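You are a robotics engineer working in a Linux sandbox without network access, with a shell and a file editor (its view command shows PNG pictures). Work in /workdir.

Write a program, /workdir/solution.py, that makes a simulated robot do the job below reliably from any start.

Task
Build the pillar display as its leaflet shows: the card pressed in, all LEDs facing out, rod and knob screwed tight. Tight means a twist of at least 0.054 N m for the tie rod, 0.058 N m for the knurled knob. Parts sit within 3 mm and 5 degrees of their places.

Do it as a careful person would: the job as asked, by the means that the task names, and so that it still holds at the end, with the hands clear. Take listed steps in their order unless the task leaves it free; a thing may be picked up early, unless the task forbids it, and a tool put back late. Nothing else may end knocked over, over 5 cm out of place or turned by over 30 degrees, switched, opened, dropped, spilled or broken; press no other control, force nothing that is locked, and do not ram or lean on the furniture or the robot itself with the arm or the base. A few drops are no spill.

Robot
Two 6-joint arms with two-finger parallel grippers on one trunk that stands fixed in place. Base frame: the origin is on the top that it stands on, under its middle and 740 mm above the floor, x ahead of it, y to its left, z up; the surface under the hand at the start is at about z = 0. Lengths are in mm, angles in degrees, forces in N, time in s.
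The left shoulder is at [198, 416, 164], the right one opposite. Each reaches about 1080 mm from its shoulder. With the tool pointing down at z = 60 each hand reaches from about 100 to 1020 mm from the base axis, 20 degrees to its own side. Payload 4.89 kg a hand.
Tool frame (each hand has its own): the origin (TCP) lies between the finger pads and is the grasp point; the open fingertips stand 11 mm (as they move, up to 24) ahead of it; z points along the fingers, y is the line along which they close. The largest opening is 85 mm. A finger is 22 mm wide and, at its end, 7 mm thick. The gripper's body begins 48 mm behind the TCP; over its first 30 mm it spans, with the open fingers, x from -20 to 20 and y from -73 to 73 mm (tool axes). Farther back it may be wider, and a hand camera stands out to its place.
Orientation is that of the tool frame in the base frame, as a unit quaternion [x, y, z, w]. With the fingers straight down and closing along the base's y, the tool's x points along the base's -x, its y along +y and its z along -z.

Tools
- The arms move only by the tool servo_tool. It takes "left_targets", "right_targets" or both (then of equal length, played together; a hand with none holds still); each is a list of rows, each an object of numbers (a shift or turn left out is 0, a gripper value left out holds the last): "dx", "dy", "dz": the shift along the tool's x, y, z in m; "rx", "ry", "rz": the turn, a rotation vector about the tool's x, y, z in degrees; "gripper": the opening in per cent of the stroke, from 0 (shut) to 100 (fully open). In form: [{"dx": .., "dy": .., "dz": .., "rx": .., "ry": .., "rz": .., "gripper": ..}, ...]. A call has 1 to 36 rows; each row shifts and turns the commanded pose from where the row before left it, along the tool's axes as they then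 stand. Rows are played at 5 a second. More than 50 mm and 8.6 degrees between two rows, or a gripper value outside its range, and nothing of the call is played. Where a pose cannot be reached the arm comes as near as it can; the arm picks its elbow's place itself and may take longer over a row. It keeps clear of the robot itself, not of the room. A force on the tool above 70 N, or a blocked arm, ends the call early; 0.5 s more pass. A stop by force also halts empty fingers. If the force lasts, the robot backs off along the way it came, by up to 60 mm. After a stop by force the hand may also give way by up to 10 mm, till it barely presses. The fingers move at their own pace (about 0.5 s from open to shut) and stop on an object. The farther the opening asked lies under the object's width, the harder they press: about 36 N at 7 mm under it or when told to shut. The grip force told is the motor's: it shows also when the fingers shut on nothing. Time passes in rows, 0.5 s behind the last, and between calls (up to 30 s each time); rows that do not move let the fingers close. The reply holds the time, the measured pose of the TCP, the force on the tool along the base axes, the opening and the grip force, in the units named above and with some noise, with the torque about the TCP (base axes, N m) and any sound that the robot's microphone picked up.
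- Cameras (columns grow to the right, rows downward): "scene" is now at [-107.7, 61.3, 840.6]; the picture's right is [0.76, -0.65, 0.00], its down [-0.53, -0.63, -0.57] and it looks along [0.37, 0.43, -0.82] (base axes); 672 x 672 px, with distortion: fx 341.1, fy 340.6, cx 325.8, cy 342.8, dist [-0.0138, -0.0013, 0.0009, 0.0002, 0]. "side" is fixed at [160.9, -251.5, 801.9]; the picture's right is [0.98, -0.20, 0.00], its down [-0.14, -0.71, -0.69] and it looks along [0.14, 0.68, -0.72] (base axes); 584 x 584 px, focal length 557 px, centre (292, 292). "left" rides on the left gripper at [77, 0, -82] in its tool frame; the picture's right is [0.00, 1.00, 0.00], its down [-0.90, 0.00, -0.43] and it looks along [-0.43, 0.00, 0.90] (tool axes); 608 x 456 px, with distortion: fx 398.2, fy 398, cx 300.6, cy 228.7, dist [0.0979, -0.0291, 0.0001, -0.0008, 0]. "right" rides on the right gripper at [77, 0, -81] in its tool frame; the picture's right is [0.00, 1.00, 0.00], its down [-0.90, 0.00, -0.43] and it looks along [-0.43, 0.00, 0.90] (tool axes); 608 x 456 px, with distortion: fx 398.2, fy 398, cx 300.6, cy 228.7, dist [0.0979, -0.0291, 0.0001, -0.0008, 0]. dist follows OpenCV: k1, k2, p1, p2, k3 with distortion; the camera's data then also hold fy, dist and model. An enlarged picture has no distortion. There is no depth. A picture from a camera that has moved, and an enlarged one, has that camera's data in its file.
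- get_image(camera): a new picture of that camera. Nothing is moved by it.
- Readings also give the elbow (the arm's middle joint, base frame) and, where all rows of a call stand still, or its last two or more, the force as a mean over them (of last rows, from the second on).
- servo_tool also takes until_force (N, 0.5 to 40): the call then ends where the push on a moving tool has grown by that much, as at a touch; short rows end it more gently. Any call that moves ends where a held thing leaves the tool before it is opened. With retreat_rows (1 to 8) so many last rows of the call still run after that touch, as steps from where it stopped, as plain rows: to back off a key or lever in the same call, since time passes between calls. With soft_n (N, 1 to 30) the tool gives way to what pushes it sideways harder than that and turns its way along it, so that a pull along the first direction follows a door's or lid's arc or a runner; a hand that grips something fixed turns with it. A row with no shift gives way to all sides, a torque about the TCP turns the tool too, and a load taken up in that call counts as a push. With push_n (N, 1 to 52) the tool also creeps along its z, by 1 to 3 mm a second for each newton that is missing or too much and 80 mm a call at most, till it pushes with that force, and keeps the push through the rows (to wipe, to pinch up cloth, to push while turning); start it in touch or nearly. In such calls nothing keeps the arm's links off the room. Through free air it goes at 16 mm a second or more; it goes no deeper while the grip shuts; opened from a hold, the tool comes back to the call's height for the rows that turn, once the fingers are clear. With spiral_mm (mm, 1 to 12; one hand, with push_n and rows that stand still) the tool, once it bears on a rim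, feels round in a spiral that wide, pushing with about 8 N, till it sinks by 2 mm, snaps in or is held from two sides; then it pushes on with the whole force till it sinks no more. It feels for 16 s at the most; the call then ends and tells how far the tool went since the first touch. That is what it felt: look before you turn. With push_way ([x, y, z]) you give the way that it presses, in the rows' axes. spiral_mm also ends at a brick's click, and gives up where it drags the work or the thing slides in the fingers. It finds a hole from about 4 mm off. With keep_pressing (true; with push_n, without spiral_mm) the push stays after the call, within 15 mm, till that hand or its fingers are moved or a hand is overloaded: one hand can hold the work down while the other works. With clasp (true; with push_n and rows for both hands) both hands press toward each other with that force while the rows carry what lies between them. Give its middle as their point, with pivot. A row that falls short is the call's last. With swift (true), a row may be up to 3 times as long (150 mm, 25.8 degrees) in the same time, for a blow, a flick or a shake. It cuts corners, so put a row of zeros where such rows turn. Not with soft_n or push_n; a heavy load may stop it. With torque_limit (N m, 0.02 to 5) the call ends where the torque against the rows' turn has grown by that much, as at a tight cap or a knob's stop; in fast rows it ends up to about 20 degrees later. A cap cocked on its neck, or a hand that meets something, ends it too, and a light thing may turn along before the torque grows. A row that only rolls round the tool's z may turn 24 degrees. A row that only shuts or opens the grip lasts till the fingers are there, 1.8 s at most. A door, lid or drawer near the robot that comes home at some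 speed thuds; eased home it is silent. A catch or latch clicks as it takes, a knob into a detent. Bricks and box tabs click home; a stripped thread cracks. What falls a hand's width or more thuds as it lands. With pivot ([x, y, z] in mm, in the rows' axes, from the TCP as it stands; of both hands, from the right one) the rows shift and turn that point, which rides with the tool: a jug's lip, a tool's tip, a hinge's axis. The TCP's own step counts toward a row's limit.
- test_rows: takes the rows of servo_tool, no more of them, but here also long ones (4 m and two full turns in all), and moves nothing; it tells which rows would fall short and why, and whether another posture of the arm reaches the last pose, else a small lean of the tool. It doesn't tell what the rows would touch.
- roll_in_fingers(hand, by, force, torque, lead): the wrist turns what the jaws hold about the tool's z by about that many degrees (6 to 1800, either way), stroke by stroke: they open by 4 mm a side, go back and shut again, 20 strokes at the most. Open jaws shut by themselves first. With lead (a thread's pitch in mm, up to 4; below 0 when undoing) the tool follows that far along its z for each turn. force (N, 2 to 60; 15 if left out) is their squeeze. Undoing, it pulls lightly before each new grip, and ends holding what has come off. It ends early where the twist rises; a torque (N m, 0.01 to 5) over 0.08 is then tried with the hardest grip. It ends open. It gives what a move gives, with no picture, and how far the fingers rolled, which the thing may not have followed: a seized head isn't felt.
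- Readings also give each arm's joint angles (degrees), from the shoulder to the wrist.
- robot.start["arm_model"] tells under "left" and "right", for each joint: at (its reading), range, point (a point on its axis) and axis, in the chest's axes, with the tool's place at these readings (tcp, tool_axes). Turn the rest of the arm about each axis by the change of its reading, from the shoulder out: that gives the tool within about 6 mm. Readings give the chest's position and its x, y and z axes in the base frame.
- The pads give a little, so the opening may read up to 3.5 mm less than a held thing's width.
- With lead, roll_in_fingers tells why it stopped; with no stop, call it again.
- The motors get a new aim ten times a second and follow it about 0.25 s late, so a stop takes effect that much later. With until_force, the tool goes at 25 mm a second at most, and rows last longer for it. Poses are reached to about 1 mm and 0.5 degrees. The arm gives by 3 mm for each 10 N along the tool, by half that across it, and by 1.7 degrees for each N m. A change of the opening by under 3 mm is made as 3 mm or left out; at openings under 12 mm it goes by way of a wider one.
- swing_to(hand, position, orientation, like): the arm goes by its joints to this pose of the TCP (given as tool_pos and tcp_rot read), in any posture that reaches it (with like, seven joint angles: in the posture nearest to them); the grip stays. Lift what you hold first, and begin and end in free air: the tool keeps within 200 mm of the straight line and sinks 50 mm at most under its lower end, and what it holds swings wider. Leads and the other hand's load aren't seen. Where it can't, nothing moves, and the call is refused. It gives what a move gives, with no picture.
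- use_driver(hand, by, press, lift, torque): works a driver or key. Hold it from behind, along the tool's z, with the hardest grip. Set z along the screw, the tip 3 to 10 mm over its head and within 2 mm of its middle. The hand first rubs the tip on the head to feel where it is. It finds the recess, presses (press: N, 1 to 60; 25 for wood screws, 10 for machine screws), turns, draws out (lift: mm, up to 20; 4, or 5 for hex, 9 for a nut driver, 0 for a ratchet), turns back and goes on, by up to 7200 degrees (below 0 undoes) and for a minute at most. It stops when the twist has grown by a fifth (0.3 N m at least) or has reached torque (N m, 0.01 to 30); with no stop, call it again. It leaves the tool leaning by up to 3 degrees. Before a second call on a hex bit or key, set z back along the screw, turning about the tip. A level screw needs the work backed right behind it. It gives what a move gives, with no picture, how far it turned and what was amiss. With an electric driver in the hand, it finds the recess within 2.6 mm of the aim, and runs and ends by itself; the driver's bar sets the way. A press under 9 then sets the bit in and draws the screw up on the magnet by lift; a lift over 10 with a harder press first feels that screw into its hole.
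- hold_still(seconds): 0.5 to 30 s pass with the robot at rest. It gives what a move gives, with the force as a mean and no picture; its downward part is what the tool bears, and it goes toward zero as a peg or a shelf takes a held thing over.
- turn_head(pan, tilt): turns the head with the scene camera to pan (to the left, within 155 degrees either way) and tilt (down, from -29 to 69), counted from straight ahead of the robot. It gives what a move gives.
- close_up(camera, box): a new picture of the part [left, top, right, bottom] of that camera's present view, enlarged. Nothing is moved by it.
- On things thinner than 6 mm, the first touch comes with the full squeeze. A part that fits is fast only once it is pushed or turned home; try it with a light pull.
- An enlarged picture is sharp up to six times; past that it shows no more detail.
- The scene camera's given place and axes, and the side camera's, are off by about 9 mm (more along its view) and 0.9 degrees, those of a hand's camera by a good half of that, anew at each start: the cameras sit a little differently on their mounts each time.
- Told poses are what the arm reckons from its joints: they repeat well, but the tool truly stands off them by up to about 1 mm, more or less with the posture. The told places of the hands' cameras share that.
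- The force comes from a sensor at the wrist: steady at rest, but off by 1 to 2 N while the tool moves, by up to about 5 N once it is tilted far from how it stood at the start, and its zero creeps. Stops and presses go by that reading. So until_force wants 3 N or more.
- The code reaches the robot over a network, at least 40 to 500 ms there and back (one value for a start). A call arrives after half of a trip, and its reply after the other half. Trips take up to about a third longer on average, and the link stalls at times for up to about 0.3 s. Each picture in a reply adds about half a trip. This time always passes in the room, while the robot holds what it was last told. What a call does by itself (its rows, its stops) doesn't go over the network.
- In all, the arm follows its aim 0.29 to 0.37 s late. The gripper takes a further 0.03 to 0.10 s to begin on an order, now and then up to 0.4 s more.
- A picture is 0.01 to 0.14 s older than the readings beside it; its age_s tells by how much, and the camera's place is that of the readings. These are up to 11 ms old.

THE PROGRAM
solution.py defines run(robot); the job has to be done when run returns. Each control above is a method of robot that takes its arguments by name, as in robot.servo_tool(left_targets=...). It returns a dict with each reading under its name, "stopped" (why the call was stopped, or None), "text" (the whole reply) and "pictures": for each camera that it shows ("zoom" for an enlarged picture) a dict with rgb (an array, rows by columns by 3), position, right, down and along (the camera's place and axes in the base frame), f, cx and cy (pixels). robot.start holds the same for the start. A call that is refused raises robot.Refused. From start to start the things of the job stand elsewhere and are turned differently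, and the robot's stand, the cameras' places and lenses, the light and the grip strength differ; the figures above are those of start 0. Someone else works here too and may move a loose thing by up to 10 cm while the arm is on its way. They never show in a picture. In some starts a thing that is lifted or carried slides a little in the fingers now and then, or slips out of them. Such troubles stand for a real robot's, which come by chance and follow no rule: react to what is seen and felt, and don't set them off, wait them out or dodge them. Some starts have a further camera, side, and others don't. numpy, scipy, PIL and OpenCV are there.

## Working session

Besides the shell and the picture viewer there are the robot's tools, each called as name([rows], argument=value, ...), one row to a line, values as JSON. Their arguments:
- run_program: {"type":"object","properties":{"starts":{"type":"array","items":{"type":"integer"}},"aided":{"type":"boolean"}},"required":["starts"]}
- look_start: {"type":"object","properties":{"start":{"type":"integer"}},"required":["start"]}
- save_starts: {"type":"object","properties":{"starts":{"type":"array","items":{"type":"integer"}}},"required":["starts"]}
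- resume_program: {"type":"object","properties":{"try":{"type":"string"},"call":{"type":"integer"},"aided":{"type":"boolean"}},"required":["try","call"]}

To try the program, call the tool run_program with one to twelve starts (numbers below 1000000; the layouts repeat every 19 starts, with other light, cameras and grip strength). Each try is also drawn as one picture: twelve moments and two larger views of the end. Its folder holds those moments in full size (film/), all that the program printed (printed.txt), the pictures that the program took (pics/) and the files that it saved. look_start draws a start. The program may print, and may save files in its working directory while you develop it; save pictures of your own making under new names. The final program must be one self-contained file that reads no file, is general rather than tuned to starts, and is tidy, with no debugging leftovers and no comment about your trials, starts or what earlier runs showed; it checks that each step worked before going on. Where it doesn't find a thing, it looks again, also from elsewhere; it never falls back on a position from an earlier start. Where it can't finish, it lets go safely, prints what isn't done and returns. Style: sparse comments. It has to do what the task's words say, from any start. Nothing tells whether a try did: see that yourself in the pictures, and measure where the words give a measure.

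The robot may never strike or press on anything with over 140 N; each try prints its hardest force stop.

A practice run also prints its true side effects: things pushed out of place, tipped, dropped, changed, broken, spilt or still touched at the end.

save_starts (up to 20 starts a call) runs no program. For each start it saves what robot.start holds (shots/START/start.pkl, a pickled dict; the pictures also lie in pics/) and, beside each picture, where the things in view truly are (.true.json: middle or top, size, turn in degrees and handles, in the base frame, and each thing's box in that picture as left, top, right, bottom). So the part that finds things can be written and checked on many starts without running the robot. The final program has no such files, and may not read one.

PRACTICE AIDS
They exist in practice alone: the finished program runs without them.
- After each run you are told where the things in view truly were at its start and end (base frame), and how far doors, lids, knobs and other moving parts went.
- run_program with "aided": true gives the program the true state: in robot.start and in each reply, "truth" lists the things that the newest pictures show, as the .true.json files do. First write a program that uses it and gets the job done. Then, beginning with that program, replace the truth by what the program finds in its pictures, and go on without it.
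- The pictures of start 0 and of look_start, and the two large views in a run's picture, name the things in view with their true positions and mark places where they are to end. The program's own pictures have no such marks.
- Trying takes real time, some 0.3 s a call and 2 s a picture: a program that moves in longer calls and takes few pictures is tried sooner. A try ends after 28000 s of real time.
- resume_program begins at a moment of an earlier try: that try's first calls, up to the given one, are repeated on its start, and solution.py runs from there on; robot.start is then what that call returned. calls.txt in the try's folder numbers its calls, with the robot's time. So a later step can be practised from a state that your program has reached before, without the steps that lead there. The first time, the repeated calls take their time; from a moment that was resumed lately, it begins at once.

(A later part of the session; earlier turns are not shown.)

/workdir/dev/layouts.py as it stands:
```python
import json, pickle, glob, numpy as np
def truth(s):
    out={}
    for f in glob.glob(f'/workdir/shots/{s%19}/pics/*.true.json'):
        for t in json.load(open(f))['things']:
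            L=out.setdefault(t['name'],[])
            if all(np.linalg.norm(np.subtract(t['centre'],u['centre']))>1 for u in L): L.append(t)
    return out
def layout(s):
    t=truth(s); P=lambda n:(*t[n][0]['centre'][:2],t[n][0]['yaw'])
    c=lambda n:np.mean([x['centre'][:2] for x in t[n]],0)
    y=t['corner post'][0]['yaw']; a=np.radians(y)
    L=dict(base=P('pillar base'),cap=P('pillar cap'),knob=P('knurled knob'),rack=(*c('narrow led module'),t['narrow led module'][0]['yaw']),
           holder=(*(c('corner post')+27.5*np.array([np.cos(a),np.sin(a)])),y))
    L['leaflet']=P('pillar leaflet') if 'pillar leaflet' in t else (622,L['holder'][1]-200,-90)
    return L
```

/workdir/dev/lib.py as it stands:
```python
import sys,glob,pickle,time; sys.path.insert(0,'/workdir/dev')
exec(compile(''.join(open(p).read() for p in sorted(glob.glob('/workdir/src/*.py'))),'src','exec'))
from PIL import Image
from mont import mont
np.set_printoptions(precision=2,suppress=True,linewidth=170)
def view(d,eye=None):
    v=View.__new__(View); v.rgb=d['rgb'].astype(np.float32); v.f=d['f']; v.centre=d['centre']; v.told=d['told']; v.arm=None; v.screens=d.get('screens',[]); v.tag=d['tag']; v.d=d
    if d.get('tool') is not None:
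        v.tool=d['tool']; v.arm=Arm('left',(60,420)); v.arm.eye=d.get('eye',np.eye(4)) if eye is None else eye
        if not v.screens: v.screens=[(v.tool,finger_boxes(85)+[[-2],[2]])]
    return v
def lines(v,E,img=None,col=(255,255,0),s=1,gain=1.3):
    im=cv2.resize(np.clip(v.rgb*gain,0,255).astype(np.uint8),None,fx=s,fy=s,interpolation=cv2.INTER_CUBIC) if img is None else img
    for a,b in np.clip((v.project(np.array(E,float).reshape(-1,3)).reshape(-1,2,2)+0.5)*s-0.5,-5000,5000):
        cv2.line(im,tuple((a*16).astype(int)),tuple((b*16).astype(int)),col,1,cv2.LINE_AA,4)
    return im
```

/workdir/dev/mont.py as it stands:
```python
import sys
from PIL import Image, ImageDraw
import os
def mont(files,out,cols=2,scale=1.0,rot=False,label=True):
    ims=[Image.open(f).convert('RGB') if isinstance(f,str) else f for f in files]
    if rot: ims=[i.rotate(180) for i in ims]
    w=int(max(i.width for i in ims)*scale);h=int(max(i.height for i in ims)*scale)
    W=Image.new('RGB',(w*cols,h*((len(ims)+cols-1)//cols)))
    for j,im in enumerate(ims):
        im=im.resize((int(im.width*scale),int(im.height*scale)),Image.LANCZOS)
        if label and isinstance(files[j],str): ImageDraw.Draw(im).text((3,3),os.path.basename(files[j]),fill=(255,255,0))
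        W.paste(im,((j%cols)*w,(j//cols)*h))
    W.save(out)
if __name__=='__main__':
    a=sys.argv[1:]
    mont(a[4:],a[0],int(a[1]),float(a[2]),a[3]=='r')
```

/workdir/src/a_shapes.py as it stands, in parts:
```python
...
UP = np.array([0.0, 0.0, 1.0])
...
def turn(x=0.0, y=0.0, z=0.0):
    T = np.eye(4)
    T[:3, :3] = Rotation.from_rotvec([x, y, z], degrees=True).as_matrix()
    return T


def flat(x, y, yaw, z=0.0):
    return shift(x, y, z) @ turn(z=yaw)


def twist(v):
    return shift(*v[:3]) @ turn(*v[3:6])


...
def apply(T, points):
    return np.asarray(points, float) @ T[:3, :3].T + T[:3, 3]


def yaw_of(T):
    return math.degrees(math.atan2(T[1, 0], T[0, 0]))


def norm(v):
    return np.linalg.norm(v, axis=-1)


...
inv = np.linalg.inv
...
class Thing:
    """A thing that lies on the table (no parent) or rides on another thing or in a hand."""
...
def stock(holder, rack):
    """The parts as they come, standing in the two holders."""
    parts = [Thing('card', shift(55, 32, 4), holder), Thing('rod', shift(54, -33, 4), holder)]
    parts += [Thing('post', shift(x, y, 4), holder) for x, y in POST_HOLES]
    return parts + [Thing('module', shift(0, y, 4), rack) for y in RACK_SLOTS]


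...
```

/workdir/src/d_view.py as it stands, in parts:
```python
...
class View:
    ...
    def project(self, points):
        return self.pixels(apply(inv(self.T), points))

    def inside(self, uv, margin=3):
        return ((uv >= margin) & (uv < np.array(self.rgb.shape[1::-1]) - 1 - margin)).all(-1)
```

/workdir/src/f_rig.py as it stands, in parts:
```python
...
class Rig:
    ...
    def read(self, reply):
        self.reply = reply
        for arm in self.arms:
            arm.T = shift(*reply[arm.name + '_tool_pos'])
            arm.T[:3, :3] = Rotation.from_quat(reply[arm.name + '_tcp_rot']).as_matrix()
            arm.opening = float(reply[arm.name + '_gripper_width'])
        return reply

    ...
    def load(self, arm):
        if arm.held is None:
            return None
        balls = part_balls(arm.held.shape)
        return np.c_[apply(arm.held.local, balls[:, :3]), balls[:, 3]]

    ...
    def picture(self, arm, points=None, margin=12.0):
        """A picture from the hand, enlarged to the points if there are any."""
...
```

run_program(starts=[19,21,22,23,24,25,26,27,28])

```text
start 19: the program ran to its end; ended at 20 s after 16 calls; force stops 0; side effects: none; picture: runs/025_start19/film.png
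truly, at the start (base frame, mm): pillar base middle [269.0, 458.0, 21.0], turned 47.0 degrees; corner post middle [273.0, 703.0, 75.0], turned -74.0 degrees; corner post middle [288.0, 650.0, 75.0], turned -74.0 degrees; corner post middle [335.0, 721.0, 75.0], turned -74.0 degrees; corner post middle [350.0, 668.0, 75.0], turned -74.0 degrees; narrow led module middle [289.0, 300.0, 64.0], turned -90.0 degrees; narrow led module middle [343.0, 300.0, 64.0], turned -90.0 degrees; narrow led module middle [397.0, 300.0, 64.0], turned -90.0 degrees; narrow led module middle [451.0, 300.0, 64.0], turned -90.0 degrees; pillar cap middle [218.0, 150.0, 13.0], turned -179.0 degrees; player card middle [365.0, 615.0, 34.0], turned -74.0 degrees; tie rod middle [300.0, 598.0, 83.0], turned -74.0 degrees; knurled knob middle [321.0, 165.0, 9.0], turned -33.0 degrees; magnet foot middle [312.0, -14.0, 18.0], turned -90.0 degrees; side lock middle [409.0, -38.0, 16.0], turned -90.0 degrees; carrying handle middle [471.0, -70.0, 26.0], turned -90.0 degrees
truly, at the end (base frame, mm): pillar base middle [269.0, 458.0, 21.0], turned 47.0 degrees; corner post middle [273.0, 703.0, 75.0], turned -74.0 degrees; corner post middle [288.0, 650.0, 75.0], turned -74.0 degrees; corner post middle [335.0, 721.0, 75.0], turned -74.0 degrees; corner post middle [350.0, 668.0, 75.0], turned -74.0 degrees; narrow led module middle [289.0, 300.0, 64.0], turned -90.0 degrees; narrow led module middle [343.0, 300.0, 64.0], turned -90.0 degrees; narrow led module middle [397.0, 300.0, 64.0], turned -90.0 degrees; narrow led module middle [451.0, 300.0, 64.0], turned -90.0 degrees; pillar cap middle [218.0, 150.0, 13.0], turned -179.0 degrees; player card middle [365.0, 615.0, 34.0], turned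 -74.0 degrees; tie rod middle [300.0, 598.0, 83.0], turned -74.0 degrees; knurled knob middle [321.0, 165.0, 9.0], turned -33.0 degrees
the right arm was stopped: out of reach ['row 7 (row 7: the arm would meet the other arm; short by 6.0 mm and 2.0 degrees)']

start 21: the program ran to its end; ended at 23 s after 16 calls; force stops 0; side effects: none; picture: runs/025_start21/film.png
truly, at the start (base frame, mm): pillar base middle [356.0, -71.0, 21.0], turned 153.0 degrees; corner post middle [326.0, 226.0, 75.0], turned -102.0 degrees; corner post middle [315.0, 172.0, 75.0], turned -102.0 degrees; corner post middle [389.0, 212.0, 75.0], turned -102.0 degrees; corner post middle [378.0, 158.0, 75.0], turned -102.0 degrees; narrow led module middle [310.0, -230.0, 64.0], turned -99.0 degrees; narrow led module middle [363.0, -239.0, 64.0], turned -99.0 degrees; narrow led module middle [416.0, -247.0, 64.0], turned -99.0 degrees; narrow led module middle [470.0, -256.0, 64.0], turned -99.0 degrees; pillar cap middle [489.0, -412.0, 13.0], turned 26.0 degrees; player card middle [367.0, 105.0, 34.0], turned -102.0 degrees; tie rod middle [301.0, 120.0, 83.0], turned -102.0 degrees; knurled knob middle [169.0, -167.0, 9.0], turned -170.0 degrees; pillar leaflet middle [627.0, -53.0, 133.0], turned -90.0 degrees; side lock middle [409.0, -588.0, 16.0], turned -90.0 degrees; carrying handle middle [471.0, -620.0, 26.0], turned -90.0 degrees
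truly, at the end (base frame, mm): pillar base middle [356.0, -71.0, 21.0], turned 153.0 degrees; corner post middle [326.0, 226.0, 75.0], turned -102.0 degrees; corner post middle [315.0, 172.0, 75.0], turned -102.0 degrees; corner post middle [389.0, 212.0, 75.0], turned -102.0 degrees; corner post middle [378.0, 158.0, 75.0], turned -102.0 degrees; narrow led module middle [310.0, -230.0, 64.0], turned -99.0 degrees; narrow led module middle [363.0, -239.0, 64.0], turned -99.0 degrees; narrow led module middle [416.0, -247.0, 64.0], turned -99.0 degrees; narrow led module middle [470.0, -256.0, 64.0], turned -99.0 degrees; pillar cap middle [489.0, -412.0, 13.0], turned 26.0 degrees; player card middle [367.0, 105.0, 34.0], turned -102.0 degrees; tie rod middle [301.0, 120.0, 83.0], turned -102.0 degrees; knurled knob middle [169.0, -167.0, 9.0], turned -170.0 degrees

start 22: the program ran to its end; ended at 22 s after 16 calls; force stops 0; side effects: none; picture: runs/025_start22/film.png
truly, at the start (base frame, mm): pillar base middle [235.0, 230.0, 21.0], turned 69.0 degrees; corner post middle [395.0, 384.0, 75.0], turned -92.0 degrees; corner post middle [393.0, 329.0, 75.0], turned -92.0 degrees; corner post middle [459.0, 382.0, 75.0], turned -92.0 degrees; corner post middle [457.0, 327.0, 75.0], turned -92.0 degrees; narrow led module middle [299.0, -5.0, 64.0], turned -84.0 degrees; narrow led module middle [353.0, 1.0, 64.0], turned -84.0 degrees; narrow led module middle [407.0, 7.0, 64.0], turned -84.0 degrees; narrow led module middle [461.0, 12.0, 64.0], turned -84.0 degrees; pillar cap middle [157.0, -116.0, 13.0], turned 13.0 degrees; player card middle [456.0, 272.0, 34.0], turned -92.0 degrees; tie rod middle [388.0, 276.0,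 83.0], turned -92.0 degrees; knurled knob middle [361.0, -285.0, 9.0], turned 105.0 degrees; post holder middle [425.0, 328.0, 14.0], turned -92.0 degrees; pillar leaflet middle [611.0, 151.0, 133.0], turned -89.0 degrees; module holder middle [380.0, 4.0, 14.0], turned -84.0 degrees
truly, at the end (base frame, mm): pillar base middle [235.0, 230.0, 21.0], turned 69.0 degrees; corner post middle [395.0, 384.0, 75.0], turned -92.0 degrees; corner post middle [393.0, 329.0, 75.0], turned -92.0 degrees; corner post middle [459.0, 382.0, 75.0], turned -92.0 degrees; corner post middle [457.0, 327.0, 75.0], turned -92.0 degrees; narrow led module middle [299.0, -5.0, 64.0], turned -84.0 degrees; narrow led module middle [353.0, 1.0, 64.0], turned -84.0 degrees; narrow led module middle [407.0, 7.0, 64.0], turned -84.0 degrees; narrow led module middle [461.0, 12.0, 64.0], turned -84.0 degrees; pillar cap middle [157.0, -116.0, 13.0], turned 13.0 degrees; player card middle [456.0, 272.0, 34.0], turned -92.0 degrees; tie rod middle [388.0, 276.0, 83.0], turned -92.0 degrees; knurled knob middle [361.0, -285.0, 9.0], turned 105.0 degrees

start 23: the program ran to its end; ended at 19 s after 16 calls; force stops 0; side effects: none; picture: runs/025_start23/film.png
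truly, at the start (base frame, mm): pillar base middle [349.0, 54.0, 21.0], turned -154.0 degrees; corner post middle [224.0, 328.0, 75.0], turned -91.0 degrees; corner post middle [223.0, 273.0, 75.0], turned -91.0 degrees; corner post middle [288.0, 327.0, 75.0], turned -91.0 degrees; corner post middle [287.0, 272.0, 75.0], turned -91.0 degrees; narrow led module middle [237.0, -103.0, 64.0], turned -92.0 degrees; narrow led module middle [291.0, -105.0, 64.0], turned -92.0 degrees; narrow led module middle [345.0, -107.0, 64.0], turned -92.0 degrees; narrow led module middle [399.0, -108.0, 64.0], turned -92.0 degrees; pillar cap middle [135.0, -257.0, 13.0], turned 144.0 degrees; player card middle [286.0, 217.0, 34.0], turned -91.0 degrees; tie rod middle [219.0, 220.0, 83.0], turned -91.0 degrees; knurled knob middle [178.0, -4.0, 9.0], turned -139.0 degrees; pillar leaflet middle [570.0, 154.0, 133.0], turned -88.0 degrees; module holder middle [318.0, -106.0, 14.0], turned -92.0 degrees; post holder middle [255.0, 273.0, 14.0], turned -91.0 degrees
truly, at the end (base frame, mm): pillar base middle [349.0, 54.0, 21.0], turned -154.0 degrees; corner post middle [224.0, 328.0, 75.0], turned -91.0 degrees; corner post middle [223.0, 273.0, 75.0], turned -91.0 degrees; corner post middle [288.0, 327.0, 75.0], turned -91.0 degrees; corner post middle [287.0, 272.0, 75.0], turned -91.0 degrees; narrow led module middle [237.0, -103.0, 64.0], turned -92.0 degrees; narrow led module middle [291.0, -105.0, 64.0], turned -92.0 degrees; narrow led module middle [345.0, -107.0, 64.0], turned -92.0 degrees; narrow led module middle [399.0, -108.0, 64.0], turned -92.0 degrees; pillar cap middle [135.0, -257.0, 13.0], turned 144.0 degrees; player card middle [286.0, 217.0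, 34.0], turned -91.0 degrees; tie rod middle [219.0, 220.0, 83.0], turned -91.0 degrees; knurled knob middle [178.0, -4.0, 9.0], turned -139.0 degrees

start 24: the program ran to its end; ended at 26 s after 16 calls; force stops 0; side effects: none; picture: runs/025_start24/film.png
truly, at the start (base frame, mm): pillar base middle [338.0, -77.0, 21.0], turned 38.0 degrees; corner post middle [351.0, 220.0, 75.0], turned -102.0 degrees; corner post middle [340.0, 166.0, 75.0], turned -102.0 degrees; corner post middle [414.0, 206.0, 75.0], turned -102.0 degrees; corner post middle [402.0, 153.0, 75.0], turned -102.0 degrees; narrow led module middle [289.0, -250.0, 64.0], turned -90.0 degrees; narrow led module middle [343.0, -250.0, 64.0], turned -90.0 degrees; narrow led module middle [397.0, -251.0, 64.0], turned -90.0 degrees; narrow led module middle [451.0, -251.0, 64.0], turned -90.0 degrees; pillar cap middle [207.0, -405.0, 13.0], turned -78.0 degrees; player card middle [391.0, 99.0, 34.0], turned -102.0 degrees; tie rod middle [325.0, 115.0, 83.0], turned -102.0 degrees; knurled knob middle [444.0, -373.0, 9.0], turned 128.0 degrees; pillar leaflet middle [620.0, -38.0, 133.0], turned -92.0 degrees; post holder middle [371.0, 159.0, 14.0], turned -102.0 degrees; magnet foot middle [312.0, -564.0, 18.0], turned -90.0 degrees
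truly, at the end (base frame, mm): pillar base middle [338.0, -77.0, 21.0], turned 38.0 degrees; corner post middle [351.0, 220.0, 75.0], turned -102.0 degrees; corner post middle [340.0, 166.0, 75.0], turned -102.0 degrees; corner post middle [414.0, 206.0, 75.0], turned -102.0 degrees; corner post middle [402.0, 153.0, 75.0], turned -102.0 degrees; narrow led module middle [289.0, -250.0, 64.0], turned -90.0 degrees; narrow led module middle [343.0, -250.0, 64.0], turned -90.0 degrees; narrow led module middle [397.0, -251.0, 64.0], turned -90.0 degrees; narrow led module middle [451.0, -251.0, 64.0], turned -90.0 degrees; pillar cap middle [207.0, -405.0, 13.0], turned -78.0 degrees; player card middle [391.0, 99.0, 34.0], turned -102.0 degrees; tie rod middle [325.0, 115.0, 83.0], turned -102.0 degrees; knurled knob middle [444.0, -373.0, 9.0], turned 128.0 degrees

start 25: the program ran to its end; ended at 18 s after 16 calls; force stops 0; side effects: none; picture: runs/025_start25/film.png
truly, at the start (base frame, mm): pillar base middle [347.0, 459.0, 21.0], turned -54.0 degrees; corner post middle [354.0, 747.0, 75.0], turned -115.0 degrees; corner post middle [331.0, 697.0, 75.0], turned -115.0 degrees; corner post middle [412.0, 720.0, 75.0], turned -115.0 degrees; corner post middle [389.0, 670.0, 75.0], turned -115.0 degrees; narrow led module middle [243.0, 288.0, 64.0], turned -92.0 degrees; narrow led module middle [297.0, 285.0, 64.0], turned -92.0 degrees; narrow led module middle [351.0, 283.0, 64.0], turned -92.0 degrees; narrow led module middle [405.0, 281.0, 64.0], turned -92.0 degrees; pillar cap middle [362.0, 136.0, 13.0], turned 34.0 degrees; player card middle [366.0, 620.0, 34.0], turned -115.0 degrees; tie rod middle [306.0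, 650.0, 83.0], turned -115.0 degrees; knurled knob middle [562.0, 204.0, 9.0], turned 6.0 degrees; magnet foot middle [312.0, -14.0, 18.0], turned -90.0 degrees; side lock middle [409.0, -38.0, 16.0], turned -90.0 degrees; carrying handle middle [471.0, -70.0, 26.0], turned -90.0 degrees
truly, at the end (base frame, mm): pillar base middle [347.0, 459.0, 21.0], turned -54.0 degrees; corner post middle [354.0, 747.0, 75.0], turned -115.0 degrees; corner post middle [331.0, 697.0, 75.0], turned -115.0 degrees; corner post middle [412.0, 720.0, 75.0], turned -115.0 degrees; corner post middle [389.0, 670.0, 75.0], turned -115.0 degrees; narrow led module middle [243.0, 288.0, 64.0], turned -92.0 degrees; narrow led module middle [297.0, 285.0, 64.0], turned -92.0 degrees; narrow led module middle [351.0, 283.0, 64.0], turned -92.0 degrees; narrow led module middle [405.0, 281.0, 64.0], turned -92.0 degrees; pillar cap middle [362.0, 136.0, 13.0], turned 34.0 degrees; player card middle [366.0, 620.0, 34.0], turned -115.0 degrees; tie rod middle [306.0, 650.0, 83.0], turned -115.0 degrees; knurled knob middle [562.0, 204.0, 9.0], turned 6.0 degrees

start 26: the program ran to its end; ended at 20 s after 16 calls; force stops 0; side effects: none; picture: runs/025_start26/film.png
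truly, at the start (base frame, mm): pillar base middle [418.0, -95.0, 21.0], turned 78.0 degrees; corner post middle [290.0, 220.0, 75.0], turned -76.0 degrees; corner post middle [303.0, 167.0, 75.0], turned -76.0 degrees; corner post middle [352.0, 236.0, 75.0], turned -76.0 degrees; corner post middle [366.0, 182.0, 75.0], turned -76.0 degrees; narrow led module middle [219.0, -266.0, 64.0], turned -82.0 degrees; narrow led module middle [273.0, -258.0, 64.0], turned -82.0 degrees; narrow led module middle [326.0, -250.0, 64.0], turned -82.0 degrees; narrow led module middle [380.0, -242.0, 64.0], turned -82.0 degrees; pillar cap middle [261.0, -435.0, 13.0], turned 17.0 degrees; player card middle [379.0, 129.0, 34.0], turned -76.0 degrees; tie rod middle [313.0, 115.0, 83.0], turned -76.0 degrees; knurled knob middle [181.0, -73.0, 9.0], turned 85.0 degrees; pillar leaflet middle [620.0, -73.0, 133.0], turned -90.0 degrees; carrying handle middle [471.0, -620.0, 26.0], turned -90.0 degrees; post holder middle [334.0, 175.0, 14.0], turned -76.0 degrees
truly, at the end (base frame, mm): pillar base middle [418.0, -95.0, 21.0], turned 78.0 degrees; corner post middle [290.0, 220.0, 75.0], turned -76.0 degrees; corner post middle [303.0, 167.0, 75.0], turned -76.0 degrees; corner post middle [352.0, 236.0, 75.0], turned -76.0 degrees; corner post middle [366.0, 182.0, 75.0], turned -76.0 degrees; narrow led module middle [219.0, -266.0, 64.0], turned -82.0 degrees; narrow led module middle [273.0, -258.0, 64.0], turned -82.0 degrees; narrow led module middle [326.0, -250.0, 64.0], turned -82.0 degrees; narrow led module middle [380.0, -242.0, 64.0], turned -82.0 degrees; pillar cap middle [261.0, -435.0, 13.0], turned 17.0 degrees; player card middle [379.0, 129.0,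 34.0], turned -76.0 degrees; tie rod middle [313.0, 115.0, 83.0], turned -76.0 degrees; knurled knob middle [181.0, -73.0, 9.0], turned 85.0 degrees

start 27: the program ran to its end; ended at 19 s after 16 calls; force stops 0; side effects: none; picture: runs/025_start27/film.png
truly, at the start (base frame, mm): pillar base middle [234.0, 650.0, 21.0], turned 174.0 degrees; corner post middle [346.0, 814.0, 75.0], turned -86.0 degrees; corner post middle [350.0, 759.0, 75.0], turned -86.0 degrees; corner post middle [410.0, 818.0, 75.0], turned -86.0 degrees; corner post middle [413.0, 763.0, 75.0], turned -86.0 degrees; narrow led module middle [231.0, 393.0, 64.0], turned -78.0 degrees; narrow led module middle [284.0, 404.0, 64.0], turned -78.0 degrees; narrow led module middle [337.0, 415.0, 64.0], turned -78.0 degrees; narrow led module middle [390.0, 426.0, 64.0], turned -78.0 degrees; pillar cap middle [376.0, 207.0, 13.0], turned -122.0 degrees; player card middle [418.0, 709.0, 34.0], turned -86.0 degrees; tie rod middle [350.0, 706.0, 83.0], turned -86.0 degrees; knurled knob middle [509.0, 434.0, 9.0], turned 6.0 degrees; carrying handle middle [471.0, 30.0, 26.0], turned -90.0 degrees; module holder middle [310.0, 409.0, 14.0], turned -78.0 degrees; side lock middle [409.0, 62.0, 16.0], turned -90.0 degrees
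truly, at the end (base frame, mm): pillar base middle [234.0, 650.0, 21.0], turned 174.0 degrees; corner post middle [346.0, 814.0, 75.0], turned -86.0 degrees; corner post middle [350.0, 759.0, 75.0], turned -86.0 degrees; corner post middle [410.0, 818.0, 75.0], turned -86.0 degrees; corner post middle [413.0, 763.0, 75.0], turned -86.0 degrees; narrow led module middle [231.0, 393.0, 64.0], turned -78.0 degrees; narrow led module middle [284.0, 404.0, 64.0], turned -78.0 degrees; narrow led module middle [337.0, 415.0, 64.0], turned -78.0 degrees; narrow led module middle [390.0, 426.0, 64.0], turned -78.0 degrees; pillar cap middle [376.0, 207.0, 13.0], turned -122.0 degrees; player card middle [418.0, 709.0, 34.0], turned -86.0 degrees; tie rod middle [350.0, 706.0, 83.0], turned -86.0 degrees; knurled knob middle [509.0, 434.0, 9.0], turned 6.0 degrees

start 28: the program ran to its end; ended at 19 s after 16 calls; force stops 0; side effects: none; picture: runs/025_start28/film.png
truly, at the start (base frame, mm): pillar base middle [384.0, 127.0, 21.0], turned 53.0 degrees; corner post middle [345.0, 440.0, 75.0], turned -106.0 degrees; corner post middle [330.0, 387.0, 75.0], turned -106.0 degrees; corner post middle [407.0, 423.0, 75.0], turned -106.0 degrees; corner post middle [392.0, 370.0, 75.0], turned -106.0 degrees; narrow led module middle [322.0, -73.0, 64.0], turned -92.0 degrees; narrow led module middle [376.0, -75.0, 64.0], turned -92.0 degrees; narrow led module middle [430.0, -77.0, 64.0], turned -92.0 degrees; narrow led module middle [484.0, -78.0, 64.0], turned -92.0 degrees; pillar cap middle [213.0, -157.0, 13.0], turned -178.0 degrees; player card middle [377.0, 317.0, 34.0], turned -106.0 degrees; tie rod middle [313.0, 337.0,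 83.0], turned -106.0 degrees; knurled knob middle [217.0, 0.0, 9.0], turned -54.0 degrees; pillar leaflet middle [624.0, 140.0, 133.0], turned -90.0 degrees; post holder middle [361.0, 379.0, 14.0], turned -106.0 degrees; module holder middle [403.0, -76.0, 14.0], turned -92.0 degrees
truly, at the end (base frame, mm): pillar base middle [384.0, 127.0, 21.0], turned 53.0 degrees; corner post middle [345.0, 440.0, 75.0], turned -106.0 degrees; corner post middle [330.0, 387.0, 75.0], turned -106.0 degrees; corner post middle [407.0, 423.0, 75.0], turned -106.0 degrees; corner post middle [392.0, 370.0, 75.0], turned -106.0 degrees; narrow led module middle [322.0, -73.0, 64.0], turned -92.0 degrees; narrow led module middle [376.0, -75.0, 64.0], turned -92.0 degrees; narrow led module middle [430.0, -77.0, 64.0], turned -92.0 degrees; narrow led module middle [484.0, -78.0, 64.0], turned -92.0 degrees; pillar cap middle [213.0, -157.0, 13.0], turned -178.0 degrees; player card middle [377.0, 317.0, 34.0], turned -106.0 degrees; tie rod middle [313.0, 337.0, 83.0], turned -106.0 degrees; knurled knob middle [217.0, 0.0, 9.0], turned -54.0 degrees
```

```bash
cd /workdir && python3 - <<'EOF'
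s=open('src/b_arm.py').read()
a=s.index('MAST = '); b=s.index('\n',a)
s=s[:a]+"MAST = np.array([(0, 0, 35, 62), (45, 0, 100, 45), (-55, 0, 100, 45)]\n                + [(13 - 0.2 * z, 0, z, 40) for z in range(140, 800, 50)] + [(-140, 0, 860, 100)], float)"+s[b:]
open('src/b_arm.py','w').write(s)
EOF
cat > /tmp/t.py <<'EOF'
import sys; sys.path.insert(0,'/workdir/dev')
from lib import *
from layouts import *
def surveys():
    for f in sorted(glob.glob('runs/02[45]_start*/survey.pkl')):
        s=int(f.split('start')[1].split('/')[0]); yield s,[view(d) for d in pickle.load(open(f,'rb'))]
if __name__=='__main__':
  for s,V in surveys():
    L=layout(s)
    for v in V[:2]:
        im=cv2.GaussianBlur(v.rgb,(0,0),1.0)+4
        r,g,b=im.transpose(2,0,1); m=(r<0.75*g)&(b>0.8*g)&(b<1.25*g); mat=np.median(im[m],0); o=f'{s} {v.tag[0]} mat {mat.round()} '
        for k,p in (('base',(0,-50,34)),('holder',(-28,0,28)),('cap',(33,33,12)),('knob',(0,0,17))):
            u=v.project(apply(flat(*L[k]),p))
            if v.inside(u):
                c=np.log(im[int(u[1]),int(u[0])]/mat); o+=f'{k[0]} {np.array([c[0]-c[1],c[2]-c[1],c[1]]).round(1)} '
        print(o)
EOF
python3 /tmp/t.py
```

```text
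20 l mat [ 85. 117. 114.] b [ 0.4  0.  -0.3] h [ 0.4 -0.1  0.2] k [ 0.3  0.  -0.4] 
20 r mat [117. 164. 160.] b [ 0.4  0.  -0.8] c [ 1.1 -0.1 -0.6] k [ 0.4  0.1 -1.1] 
30 l mat [ 73. 103. 101.] b [ 0.4  0.  -0.6] h [ 0.4 -0.1  0. ] c [ 0.3  0.  -0.7] k [ 0.4 -0.  -0.8] 
30 r mat [ 82. 116. 114.] c [ 1.3 -0.2 -0.6] 
19 l mat [ 79. 113. 109.] b [ 0.3  0.  -1.2] h [ 0.3 -0.1  0.1] 
19 r mat [ 80. 120. 120.] b [ 0.4  0.  -0.7] c [ 1.2 -0.1 -0.5] k [ 0.4 -0.  -0.6] 
21 l mat [66. 91. 85.] b [ 0.4 -0.  -0.4] h [ 0.4 -0.1  0.1] k [ 0.3  0.  -0.7] 
21 r mat [ 83. 117. 114.] c [ 1.3 -0.1 -0.7] k [ 0.3 -0.  -1.1] 
22 l mat [57. 82. 79.] b [ 0.4  0.  -0.3] h [ 0.4 -0.1  0.3] 
22 r mat [ 79. 112. 110.] b [ 0.4  0.  -0.8] c [ 1.2 -0.1 -0.7] k [ 0.4 -0.  -0.7] 
23 l mat [ 75. 106. 102.] b [ 0.4  0.  -0.3] h [ 0.4 -0.1  0.2] k [ 0.3  0.  -0.5] 
23 r mat [ 90. 126. 120.] b [ 0.4  0.  -0.7] c [ 1.2 -0.1 -0.7] k [ 0.4  0.  -0.9] 
24 l mat [70. 97. 92.] b [ 0.4  0.  -0.5] h [ 0.4 -0.1 -0. ] k [ 0.3  0.  -0.6] 
24 r mat [ 83. 121. 118.] b [ 0.4  0.  -0.9] c [ 1.3 -0.1 -0.7] k [ 0.4  0.  -0.8] 
25 l mat [68. 96. 93.] b [ 0.4  0.  -0.6] h [ 0.4 -0.1  0.1] c [ 1.2 -0.1 -0.5] k [ 0.4  0.  -1. ] 
25 r mat [ 82. 117. 116.] b [ 0.4  0.  -0.9] c [ 1.2 -0.2 -0.6] 
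26 l mat [67. 93. 85.] b [ 0.4 -0.  -0.5] h [ 0.4 -0.1 -0.2] c [ 1.2 -0.1 -0.3] k [ 0.4  0.  -0.6] 
26 r mat [ 94. 130. 124.] b [ 0.4  0.  -0.8] c [ 1.2 -0.1 -0.6] k [ 0.4  0.  -1.3] 
27 l mat [62. 97. 99.] b [ 0.4  0.  -0.6] h [ 0.4 -0.1  0.1] c [ 1.3 -0.1 -0.6] k [ 0.4 -0.  -0.8] 
27 r mat [ 71. 100.  96.] c [ 1.2 -0.1 -0.7] k [ 0.1 -0.  -0.5] 
28 l mat [ 74. 106. 103.] b [ 0.4  0.  -0.3] h [ 0.4 -0.1 -0. ] k [-0.1  0.  -1.3] 
28 r mat [ 75. 110. 108.] b [ 0.4  0.  -0.5] c [ 1.2 -0.1 -0.7] k [ 0.4 -0.  -0.8] 
```

```bash
cd /workdir && cat >> src/d_view.py <<'EOF'

    def visible(self, points, screens):
        """Which points are in the picture and not hidden by the boxes."""
        eye, seen = self.T[:3, 3], self.inside(self.project(points), 5)
        for T, boxes in screens + self.screens:
            p, e = apply(inv(T), points), apply(inv(T), eye)
            ray = (e - p) / norm(e - p)[:, None] + 1e-9
            a, b = ((boxes[:, None, 0] + 0.35 - p) / ray), ((boxes[:, None, 1] - 0.35 - p) / ray)
            enter, leave = np.minimum(a, b).max(-1), np.maximum(a, b).min(-1)
            seen &= ~((enter < leave) & (leave > 0) & (enter < norm(e - p))).any(0)
        return seen

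    def sample(self, image, uv):
        uv = np.asarray(uv, np.float32)
        grid = uv.reshape(len(uv), -1, 2)
        values = cv2.remap(image, grid[..., 0], grid[..., 1], cv2.INTER_LINEAR)
        return values.reshape(uv.shape[:-1] + image.shape[2:])

    def colour(self, points):
        return self.sample(cv2.GaussianBlur(self.rgb, (0, 0), 1.0), self.project(points)) + 4


def edges_of(thing, eye):
    """A thing's edges in its own frame, with the outlines of its round pieces as seen from eye."""
    edges = list(thing.shape.edges)
    e = apply(inv(thing.T), eye)
    bearing, distance = math.atan2(e[1], e[0]), max(math.hypot(e[0], e[1]), 1e-6)
    for r, foot, top in thing.shape.rounds:
        half = math.acos(min(r / distance, 1))
        for z in (foot, top):
            facing = (e[2] > top) if z == top else (e[2] < foot)
            span = math.pi if facing else half
            angles = bearing + np.linspace(-span, span, 13 if facing else 7)
            rim = np.c_[r * np.cos(angles), r * np.sin(angles), np.full(len(angles), z)]
            edges += list(np.stack([rim[:-1], rim[1:]], 1)) if span > 0.1 else []
        for a in (bearing - half, bearing + half) if half > 0.1 else ():
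            edges.append([(r * math.cos(a), r * math.sin(a), z) for z in (foot, top)])
    return np.array(edges, float).reshape(-1, 2, 3)


class Match:
    """Lays the edges of some things, moved together about a frame, over those in a picture."""

    def __init__(self, view, things, frame, others=()):
        self.view, self.things, self.frame = view, things, frame
        self.x = np.zeros(6)
        points, tangents, owners = [], [], []
        for k, thing in enumerate(things):
            edges = apply(thing.T, edges_of(thing, view.T[:3, 3]))
            lengths = norm(np.diff(view.project(edges), axis=1)[:, 0])
            for (a, b), length in zip(edges, lengths):
                count = int(np.clip(length / 7, length > 2.5, 40))
                points += [a + (b - a) * (i + 0.75) / (count + 0.5) for i in range(count)]
                tangents += [(b - a) / norm(b - a)] * count
                owners += [k] * count
        points, tangents = np.reshape(points, (-1, 3)), np.reshape(tangents, (-1, 3))
        screens = [(t.T, t.shape.screens) for t in things] + [(t.T, t.shape.boxes + [[-1.5], [1.5]]) for t in others]
        seen = view.visible(points, screens)
        self.owners = np.array(owners, int)[seen]
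        self.points = apply(inv(frame), points[seen])
        self.tangents = tangents[seen] @ frame[:3, :3]
        self.fits = np.zeros(len(self.points), bool)
        self.scale = view.f / np.median(norm(points - view.T[:3, 3])) if len(points) else 1.0

    @property
    def T(self):
        return self.frame @ twist(self.x)

    @property
    def change(self):
        """The motion, in the base frame, that takes the things to where they were seen."""
        return self.T @ inv(self.frame)

    def pixels(self, x, points=None):
        return self.view.project(apply(self.frame @ twist(x), self.points if points is None else points))

    def normals(self):
        t = self.pixels(self.x, self.points + 0.1 * self.tangents) - self.pixels(self.x)
        return t[:, ::-1] * (-1, 1) / np.maximum(norm(t), 1e-9)[:, None]

    def search(self, reach, step=1.2):
        """Tries every twist within reach, on a grid that moves the edges by step at a time."""
        if len(self.points) < 8:
            return self
        grid, moves, uv = [], [], self.pixels(self.x)
        step = max(step * self.scale, 1.5)
        for axis in np.nonzero(reach)[0]:
            moves.append(self.pixels(self.x + np.eye(6)[axis]) - uv)
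            count = min(math.ceil(reach[axis] * np.percentile(norm(moves[-1]), 80) / step), 14)
            grid.append(np.linspace(-reach[axis], reach[axis], 2 * count + 1))
        grid = np.array(list(itertools.product(*grid)))
        image = cv2.GaussianBlur(np.log(self.view.rgb + 15), (0, 0), 0.5 * step)
        gx, gy = (cv2.Sobel(image, cv2.CV_32F, *d) * step / 8 for d in ((1, 0), (0, 1)))
        tensor = np.stack([(gx * gx).sum(2), 2 * (gx * gy).sum(2), (gy * gy).sum(2)], -1)
        pick = slice(None, None, len(uv) // 250 + 1)
        n = self.normals()[pick]
        found = self.view.sample(tensor, uv[pick] + np.einsum('ga,anj->gnj', grid, np.array(moves)[:, pick]))
        across = np.sqrt(np.maximum((found * np.c_[n[:, 0] ** 2, n.prod(1), n[:, 1] ** 2]).sum(-1), 0))
        along = np.sqrt(np.maximum(found[..., 0] + found[..., 2] - across ** 2, 0))
        score = (across / (across + 2 * along + 0.08)).mean(1)
        score *= 1 - 0.04 * ((grid / np.abs(grid).max(0)) ** 2).sum(1)
        self.x[np.nonzero(reach)[0]] += grid[score.argmax()]
        return self

    def find_edges(self, reach):
        """For each point, the best edge across it within reach (pixels)."""
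        uv, n = self.pixels(self.x), self.normals()
        across, along = np.arange(-math.ceil(reach) - 1.5, math.ceil(reach) + 1.6, 0.5), np.arange(-2, 3)
        grid = uv[:, None, None] + n[:, None, None] * across[:, None, None] \
            + (n[:, ::-1] * (1, -1))[:, None, None] * along[:, None]
        profile = self.view.sample(cv2.GaussianBlur(self.view.rgb, (0, 0), 0.8), grid).mean(2)
        slope = norm(profile[:, 3:] - profile[:, :-3]) / 1.5
        across = (across[3:] + across[:-3])[1:-1] / 2
        middle = slope[:, 1:-1]
        peaks = (middle >= slope[:, :-2]) & (middle > slope[:, 2:]) & (middle > 1.8)
        score = peaks * middle * np.exp(-0.5 * (across / (0.7 * reach)) ** 2)
        k, rows = score.argmax(1), np.arange(len(uv))
        a, b, c = slope[rows, k], slope[rows, k + 1], slope[rows, k + 2]
        self.targets = uv + n * (across[k] + 0.25 * np.clip((a - c) / (a - 2 * b + c - 1e-9), -1, 1))[:, None]
        self.across, self.found = n, (score.max(1) > 0) & self.view.inside(uv, 4)

    def errors(self, uv):
        return ((uv - self.targets) * self.across).sum(1)

    def refine(self, sigma, reaches=(1.8, 1.0, 0.6)):
        """Least squares over the twist; sigma is how far each of its parts is thought to be off."""
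        if len(self.points) < 8:
            return self
        sigma = np.array(sigma, float)
        free = np.eye(6)[sigma > 0]
        for reach in np.maximum(np.array(reaches) * self.scale, np.linspace(3, 1.5, len(reaches))):
            self.find_edges(reach)
            noise = reach / 4

            def residuals(v):
                e = self.errors(self.pixels(v @ free))[self.found] / noise
                return np.r_[np.sign(e) * np.sqrt(np.log1p(e ** 2) / 3), v / sigma[sigma > 0]]
            if len(free):
                self.x = least_squares(residuals, free @ self.x, method='lm').x @ free
        self.fits = self.found & (np.abs(self.errors(self.pixels(self.x))) < max(0.8, 0.3 * self.scale))
        return self

    def support(self, thing=None):
        """The share of the visible edge that the picture bears out."""
        fits = self.fits if thing is None else self.fits[self.owners == self.things.index(thing)]
        return fits.sum() / (len(fits) + 4)
EOF
cat > src/e_find.py <<'EOF'


# ---------------------------------------------------------------- finding things on the table

CELL = 2.5
# The height of a thing's top, its half sizes, its colour, and the turns that have to be told apart.
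TOPS = {'base': (34, 65, 65, 'dark', (0, 90, 180, 270)), 'holder': (28, 80, 55, 'light', (0, 180)),
        'rack': (28, 50, 105, 'light', (0,)), 'cap': (12, 49.5, 49.5, 'red', (0,)), 'knob': (17, 14, 14, 'dark', (0,))}


def ramp(value, low, high):
    return np.clip((value - low) / (high - low), 0, 1)


def colours(view):
    """How far each pixel is the teal mat, or something dark, light or red that stands on it."""
    if not hasattr(view, 'classes'):
        r, g, b = np.log(cv2.GaussianBlur(view.rgb, (0, 0), 0.9) + 4).transpose(2, 0, 1)
        warm, blue = r - g, b - g
        teal = (warm < -0.22) & (np.abs(blue + 0.03) < 0.13)
        warm, blue = (c - (np.median(c[teal]) if teal.mean() > 0.02 else d) for c, d in ((warm, -0.35), (blue, 0)))
        mat = (1 - ramp(warm, 0.1, 0.24)) * (1 - ramp(np.abs(blue), 0.09, 0.18)) * ramp(warm, -0.5, -0.3)
        sums = cv2.resize(np.dstack([mat * g, mat]), None, fx=0.125, fy=0.125, interpolation=cv2.INTER_AREA)
        sums = cv2.resize(cv2.GaussianBlur(sums, (0, 0), 5) + 1e-3 * sums.mean((0, 1)), g.shape[::-1])
        bright = g - sums[..., 0] / (sums[..., 1] + 1e-9)
        red = ramp(warm, 0.65, 0.95)
        grey = (1 - mat) * (1 - red) * ramp(warm, 0, 0.15)
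        view.classes = {'mat': mat, 'red': red, 'dark': grey * ramp(bright, 0, -0.25),
                        'light': grey * ramp(bright, -0.3, -0.05)}
    return view.classes


class Plan:
    """A picture redrawn as seen from above, true for what lies at height z."""

    def __init__(self, view, z, region, cell=CELL):
        xs, ys = (np.arange(low, high, cell) for low, high in region)
        self.points = np.stack(np.broadcast_arrays(xs[None], ys[:, None], float(z)), -1)
        self.view, self.uv, self.cell = view, view.project(self.points), cell
        self.valid = view.inside(self.uv, 1)

    def __getitem__(self, colour):
        return self.view.sample(colours(self.view)[colour].astype(np.float32), self.uv)

    def mean(self, image, hx, hy, yaw, inner, outer):
        """The mean, about each cell, over the band between two distances from a turned rectangle."""
        reach = math.ceil((math.hypot(hx, hy) + outer) / self.cell)
        x, y = np.meshgrid(*[np.arange(-reach, reach + 1) * self.cell] * 2)
        c, s = math.cos(math.radians(yaw or 0)), math.sin(math.radians(yaw or 0))
        d = np.hypot(x, y) - hx if yaw is None else np.maximum(np.abs(c * x + s * y) - hx, np.abs(c * y - s * x) - hy)
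        band = ramp(d - inner, -self.cell / 2, self.cell / 2) * ramp(outer - d, -self.cell / 2, self.cell / 2)
        return cv2.filter2D(image, -1, band / band.sum(), borderType=cv2.BORDER_CONSTANT)

    def peaks(self, scores, yaws, count, apart):
        best, which = np.max(scores, 0), np.argmax(scores, 0)
        for _ in range(count):
            k = np.unravel_index(best.argmax(), best.shape)
            yield float(best[k]), flat(*self.points[k][:2], yaws[which[k]] or 0)
            best = np.where(norm(self.points - self.points[k]) < apart, -1, best)


def family(thing, things):
    """A thing and all that rides on it."""
    return [thing] + [t for t in things if t.parent is thing]


def detect(view, thing, riders, region):
    """Places at which the picture may show a thing that stands on the table, as (score, pose)."""
    z, hx, hy, colour, turns = TOPS[thing.kind]
    plan = Plan(view, z, region)
    if not plan.valid.any():
        return []
    own, mat, kind = plan[colour], plan['mat'], thing.kind
    filled = (1 - mat) * plan.valid
    if kind == 'knob':
        yaws = [None]
        scores = [plan.mean(own, hx, hy, None, -20, -2) * plan.mean(mat, hx, hy, None, 7, 16)]
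    else:
        yaws = range(0, 90 if hx == hy else 180, 4)
        ring = mat if kind != 'base' else (1 - own) * plan.valid
        scores = [(plan.mean(0.6 * own + 0.4 * filled, hx, hy, a, -20, -1) + plan.mean(ring, hx, hy, a, 1, 10) - 1)
                  * np.sqrt(np.abs(plan.mean(own, hx, hy, a, -200, 0))) for a in yaws]
    kept, found = thing.local, []
    for score, T in plan.peaks(scores, yaws, 3, hx):
        if score < 0.15:
            break
        matches = []
        for a in turns:
            thing.local = T @ turn(z=a)
            match = Match(view, [thing] + riders, thing.local).search((7, 7, 0, 0, 0, 4 * (kind != 'knob')))
            match.refine((8, 8, 6 * (kind != 'knob'), 0, 0, 5 * (kind != 'knob')))
            thing.local = level(match.T)
            matches.append((match.support() * likeness(view, thing, riders), thing.local))
        support, T = max(matches, key=lambda m: m[0])
        found.append((math.sqrt(score * support), T))
    thing.local = kept
    return found


def level(T):
    return flat(T[0, 3], T[1, 3], yaw_of(T))


def likeness(view, thing, riders):
    """Whether the marks that tell a thing's kind and its front are where they should be, from 0 to 1."""
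    screens = [(t.T, t.shape.screens) for t in [thing] + riders]

    def seen(T, points):
        points = apply(T, list(points))
        points = points[view.visible(points, screens)]
        return np.log(view.colour(points)) if len(points) else None
    if thing.kind == 'base':
        slot = seen(thing.T, [(x, y, 42) for x in range(-18, 19, 4) for y in (13.5, 20.5)])
        plate = seen(thing.T, [(x, y, 34) for x in (-55, -20, 20, 55) for y in (-55, -20, 55)])
        if slot is not None and plate is not None:
            return 0.2 + 0.8 * ramp(np.median(slot) - np.median(plate), 0.05, 0.3)
    rods = [t for t in riders if t.kind == 'rod']
    if thing.kind == 'holder' and rods:
        eye = apply(inv(rods[0].T), view.T[:3, 3]) * (1, 1, 0)
        brass = seen(rods[0].T, [5 * eye / norm(eye) + z * UP for z in range(30, 121, 6)])
        if brass is not None:
            return 0.5 + 0.5 * ramp(np.percentile(brass[:, 0] - brass[:, 2], 70), 0.15, 0.4)
    return 1.0


def table_ends(views):
    """The far, left and right ends of the mat."""
    region = ((-100, 1300), (-1800, 1800))
    plans = [Plan(v, 0, region, 10) for v in views]
    mat = np.max([cv2.erode((p['mat'] > 0.6).astype(np.uint8), np.ones((3, 3))) for p in plans], 0)
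    count, labels, stats, _ = cv2.connectedComponentsWithStats(mat)
    large = np.isin(labels, [k for k in range(1, count) if stats[k, cv2.CC_STAT_AREA] > 150])
    x, y = plans[0].points[large][:, :2].T
    return np.percentile(x, 99.7) + 10, np.percentile(y, 99.8) + 10, np.percentile(y, 0.2) - 10


def find_leaflet(views, region):
    """The middle of the leaflet's front edge, with x pointing to its back; None if it is not seen."""
    plans = [Plan(v, 0, region, 5) for v in views]
    seen = np.sum([p.valid for p in plans], 0, np.float32) + 0.1
    mat = np.max([p['mat'] for p in plans], 0)
    paper = np.sum([p['light'] for p in plans], 0) / seen * (1 - mat)
    plan, yaws, scores = plans[0], range(-16, 17, 2), []
    for yaw in yaws:
        back = 15 * flat(0, 0, yaw)[:2, 0] / plan.cell
        bands = [plan.mean(image, 12, 205, yaw, -200, 0) for image in (paper, mat)]
        paper_behind, mat_before = (cv2.warpAffine(image, np.c_[np.eye(2), s * back], image.shape[::-1])
                                    for image, s in zip(bands, (-1, 1)))
        scores.append(paper_behind * mat_before)
    score, T = next(plan.peaks(scores, yaws, 1, 0))
    return T if score > 0.15 else None
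EOF
cat > dev/det_test.py <<'EOF'
import sys; sys.path.insert(0,'/workdir/dev')
from lib import *
from layouts import *
def surveys():
    for f in sorted(glob.glob('/workdir/runs/02[45]_start*/survey.pkl')):
        s=int(f.split('start')[1].split('/')[0]); yield s,[view(d) for d in pickle.load(open(f,'rb'))]
SYM=dict(base=360,holder=360,rack=180,cap=90,knob=1)
if __name__=='__main__':
  for s,V in surveys():
    L=layout(s); th={k:Thing(k,np.eye(4)) for k in TOPS}; parts=stock(th['holder'],th['rack']); t0=time.time()
    ends=table_ends(V[:4]); o=f'{s} '; reg=((0,ends[0]),(max(ends[2],-800),ends[1]))
    for k,t in th.items():
        good,bad=[],[0]
        for v in V[:2]:
            for sc,T in detect(v,t,[p for p in parts if p.parent is t],reg):
                e=norm(T[:2,3]-L[k][:2]); a=abs((yaw_of(T)-L[k][2]+SYM[k]/2)%SYM[k]-SYM[k]/2)
                (good if e<25 and a<10 else bad).append((sc,e) if e<25 and a<10 else sc)
        o+=f"{k[0]}[{' '.join(f'{sc:.2f}/{e:.0f}' for sc,e in good)}|{max(bad):.2f}] "
    lf=find_leaflet([v for v in V if v.arm][:2],((250,ends[0]),(L['base'][1]-400,L['base'][1]+500)))
    print(o,np.round(ends),'leaf',None if lf is None else np.round([*lf[:2,3],yaw_of(lf)]),L['leaflet'],f'{time.time()-t0:.1f}s')
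EOF
python3 dev/det_test.py
```

```text
20 b[0.93/6|0.49] h[0.74/5|0.39] r[0.52/7 0.53/3|0.50] c[0.81/3|0.00] k[0.85/9 0.86/6|0.54]  [  710.   570. -1460.] leaf [465. 103.   4.] (562.0, 93.0, -87.0) 9.8s
30 b[0.85/3|0.40] h[0.69/3|0.54] r[0.56/2 0.50/12|0.48] c[0.77/2|0.00] k[0.67/4|0.50]  [ 690. 1110. -874.] leaf [475. 507.   2.] (575.0, 575.0, -90.0) 11.2s
19 b[0.66/8|0.40] h[0.56/7|0.58] r[|0.47] c[0.87/1|0.25] k[0.90/3|0.51]  [ 750. 1070. -910.] leaf [315. 728. -12.] (622, np.float64(459.06530336169624), -90) 10.7s
21 b[0.78/7 0.41/16|0.35] h[0.79/8|0.54] r[0.43/7 0.56/6|0.46] c[0.86/5|0.22] k[0.85/8 0.86/11|0.54]  [  760.   540. -1520.] leaf [520. -36.   0.] (627.0, -54.0, -90.0) 9.9s
22 b[0.93/9 0.59/7|0.32] h[0.76/10|0.47] r[0.52/4|0.55] c[0.82/6|0.00] k[0.85/4|0.49]  [  750.   700. -1280.] leaf [365. 205.   2.] (611.0, 151.0, -89.0) 10.2s
23 b[0.77/3 0.80/1|0.33] h[0.75/4|0.59] r[0.63/1|0.45] c[0.82/0|0.00] k[0.88/7 0.85/2|0.48]  [  680.   650. -1280.] leaf [470. 159.   2.] (570.0, 154.0, -88.0) 9.8s
24 b[0.94/3|0.49] h[0.66/1|0.40] r[0.48/5 0.50/10|0.47] c[0.81/11|0.00] k[0.85/8 0.85/10|0.51]  [  750.   510. -1470.] leaf [530.   3.   0.] (620.0, -38.0, -92.0) 9.7s
25 b[0.94/6|0.34] h[0.72/4|0.60] r[0.49/6 0.49/11|0.50] c[0.49/7 0.80/3|0.25] k[|0.49]  [ 730. 1060. -920.] leaf [520. 549.   2.] (618.0, 461.0, -88.0) 11.2s
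26 b[0.88/4 0.72/3|0.36] h[0.59/3|0.58] r[0.54/2|0.52] c[0.84/2|0.22] k[0.86/6 0.77/6|0.46]  [  760.   530. -1480.] leaf [630. 110.   0.] (620.0, -73.0, -90.0) 9.3s
27 b[0.94/6|0.43] h[0.67/7|0.66] r[0.52/6|0.48] c[0.73/6 0.73/12|0.00] k[0.85/7 0.77/13|0.49]  [ 710. 1110. -800.] leaf [510. 575.   0.] (622, np.float64(561.0669886178548), -90) 10.4s
28 b[0.39/13 0.77/3|0.49] h[0.69/13|0.42] r[0.63/1|0.52] c[0.83/2|0.00] k[0.86/23 0.88/2|0.41]  [  760.   720. -1270.] leaf [525. 152.   0.] (624.0, 140.0, -90.0) 9.4s
```

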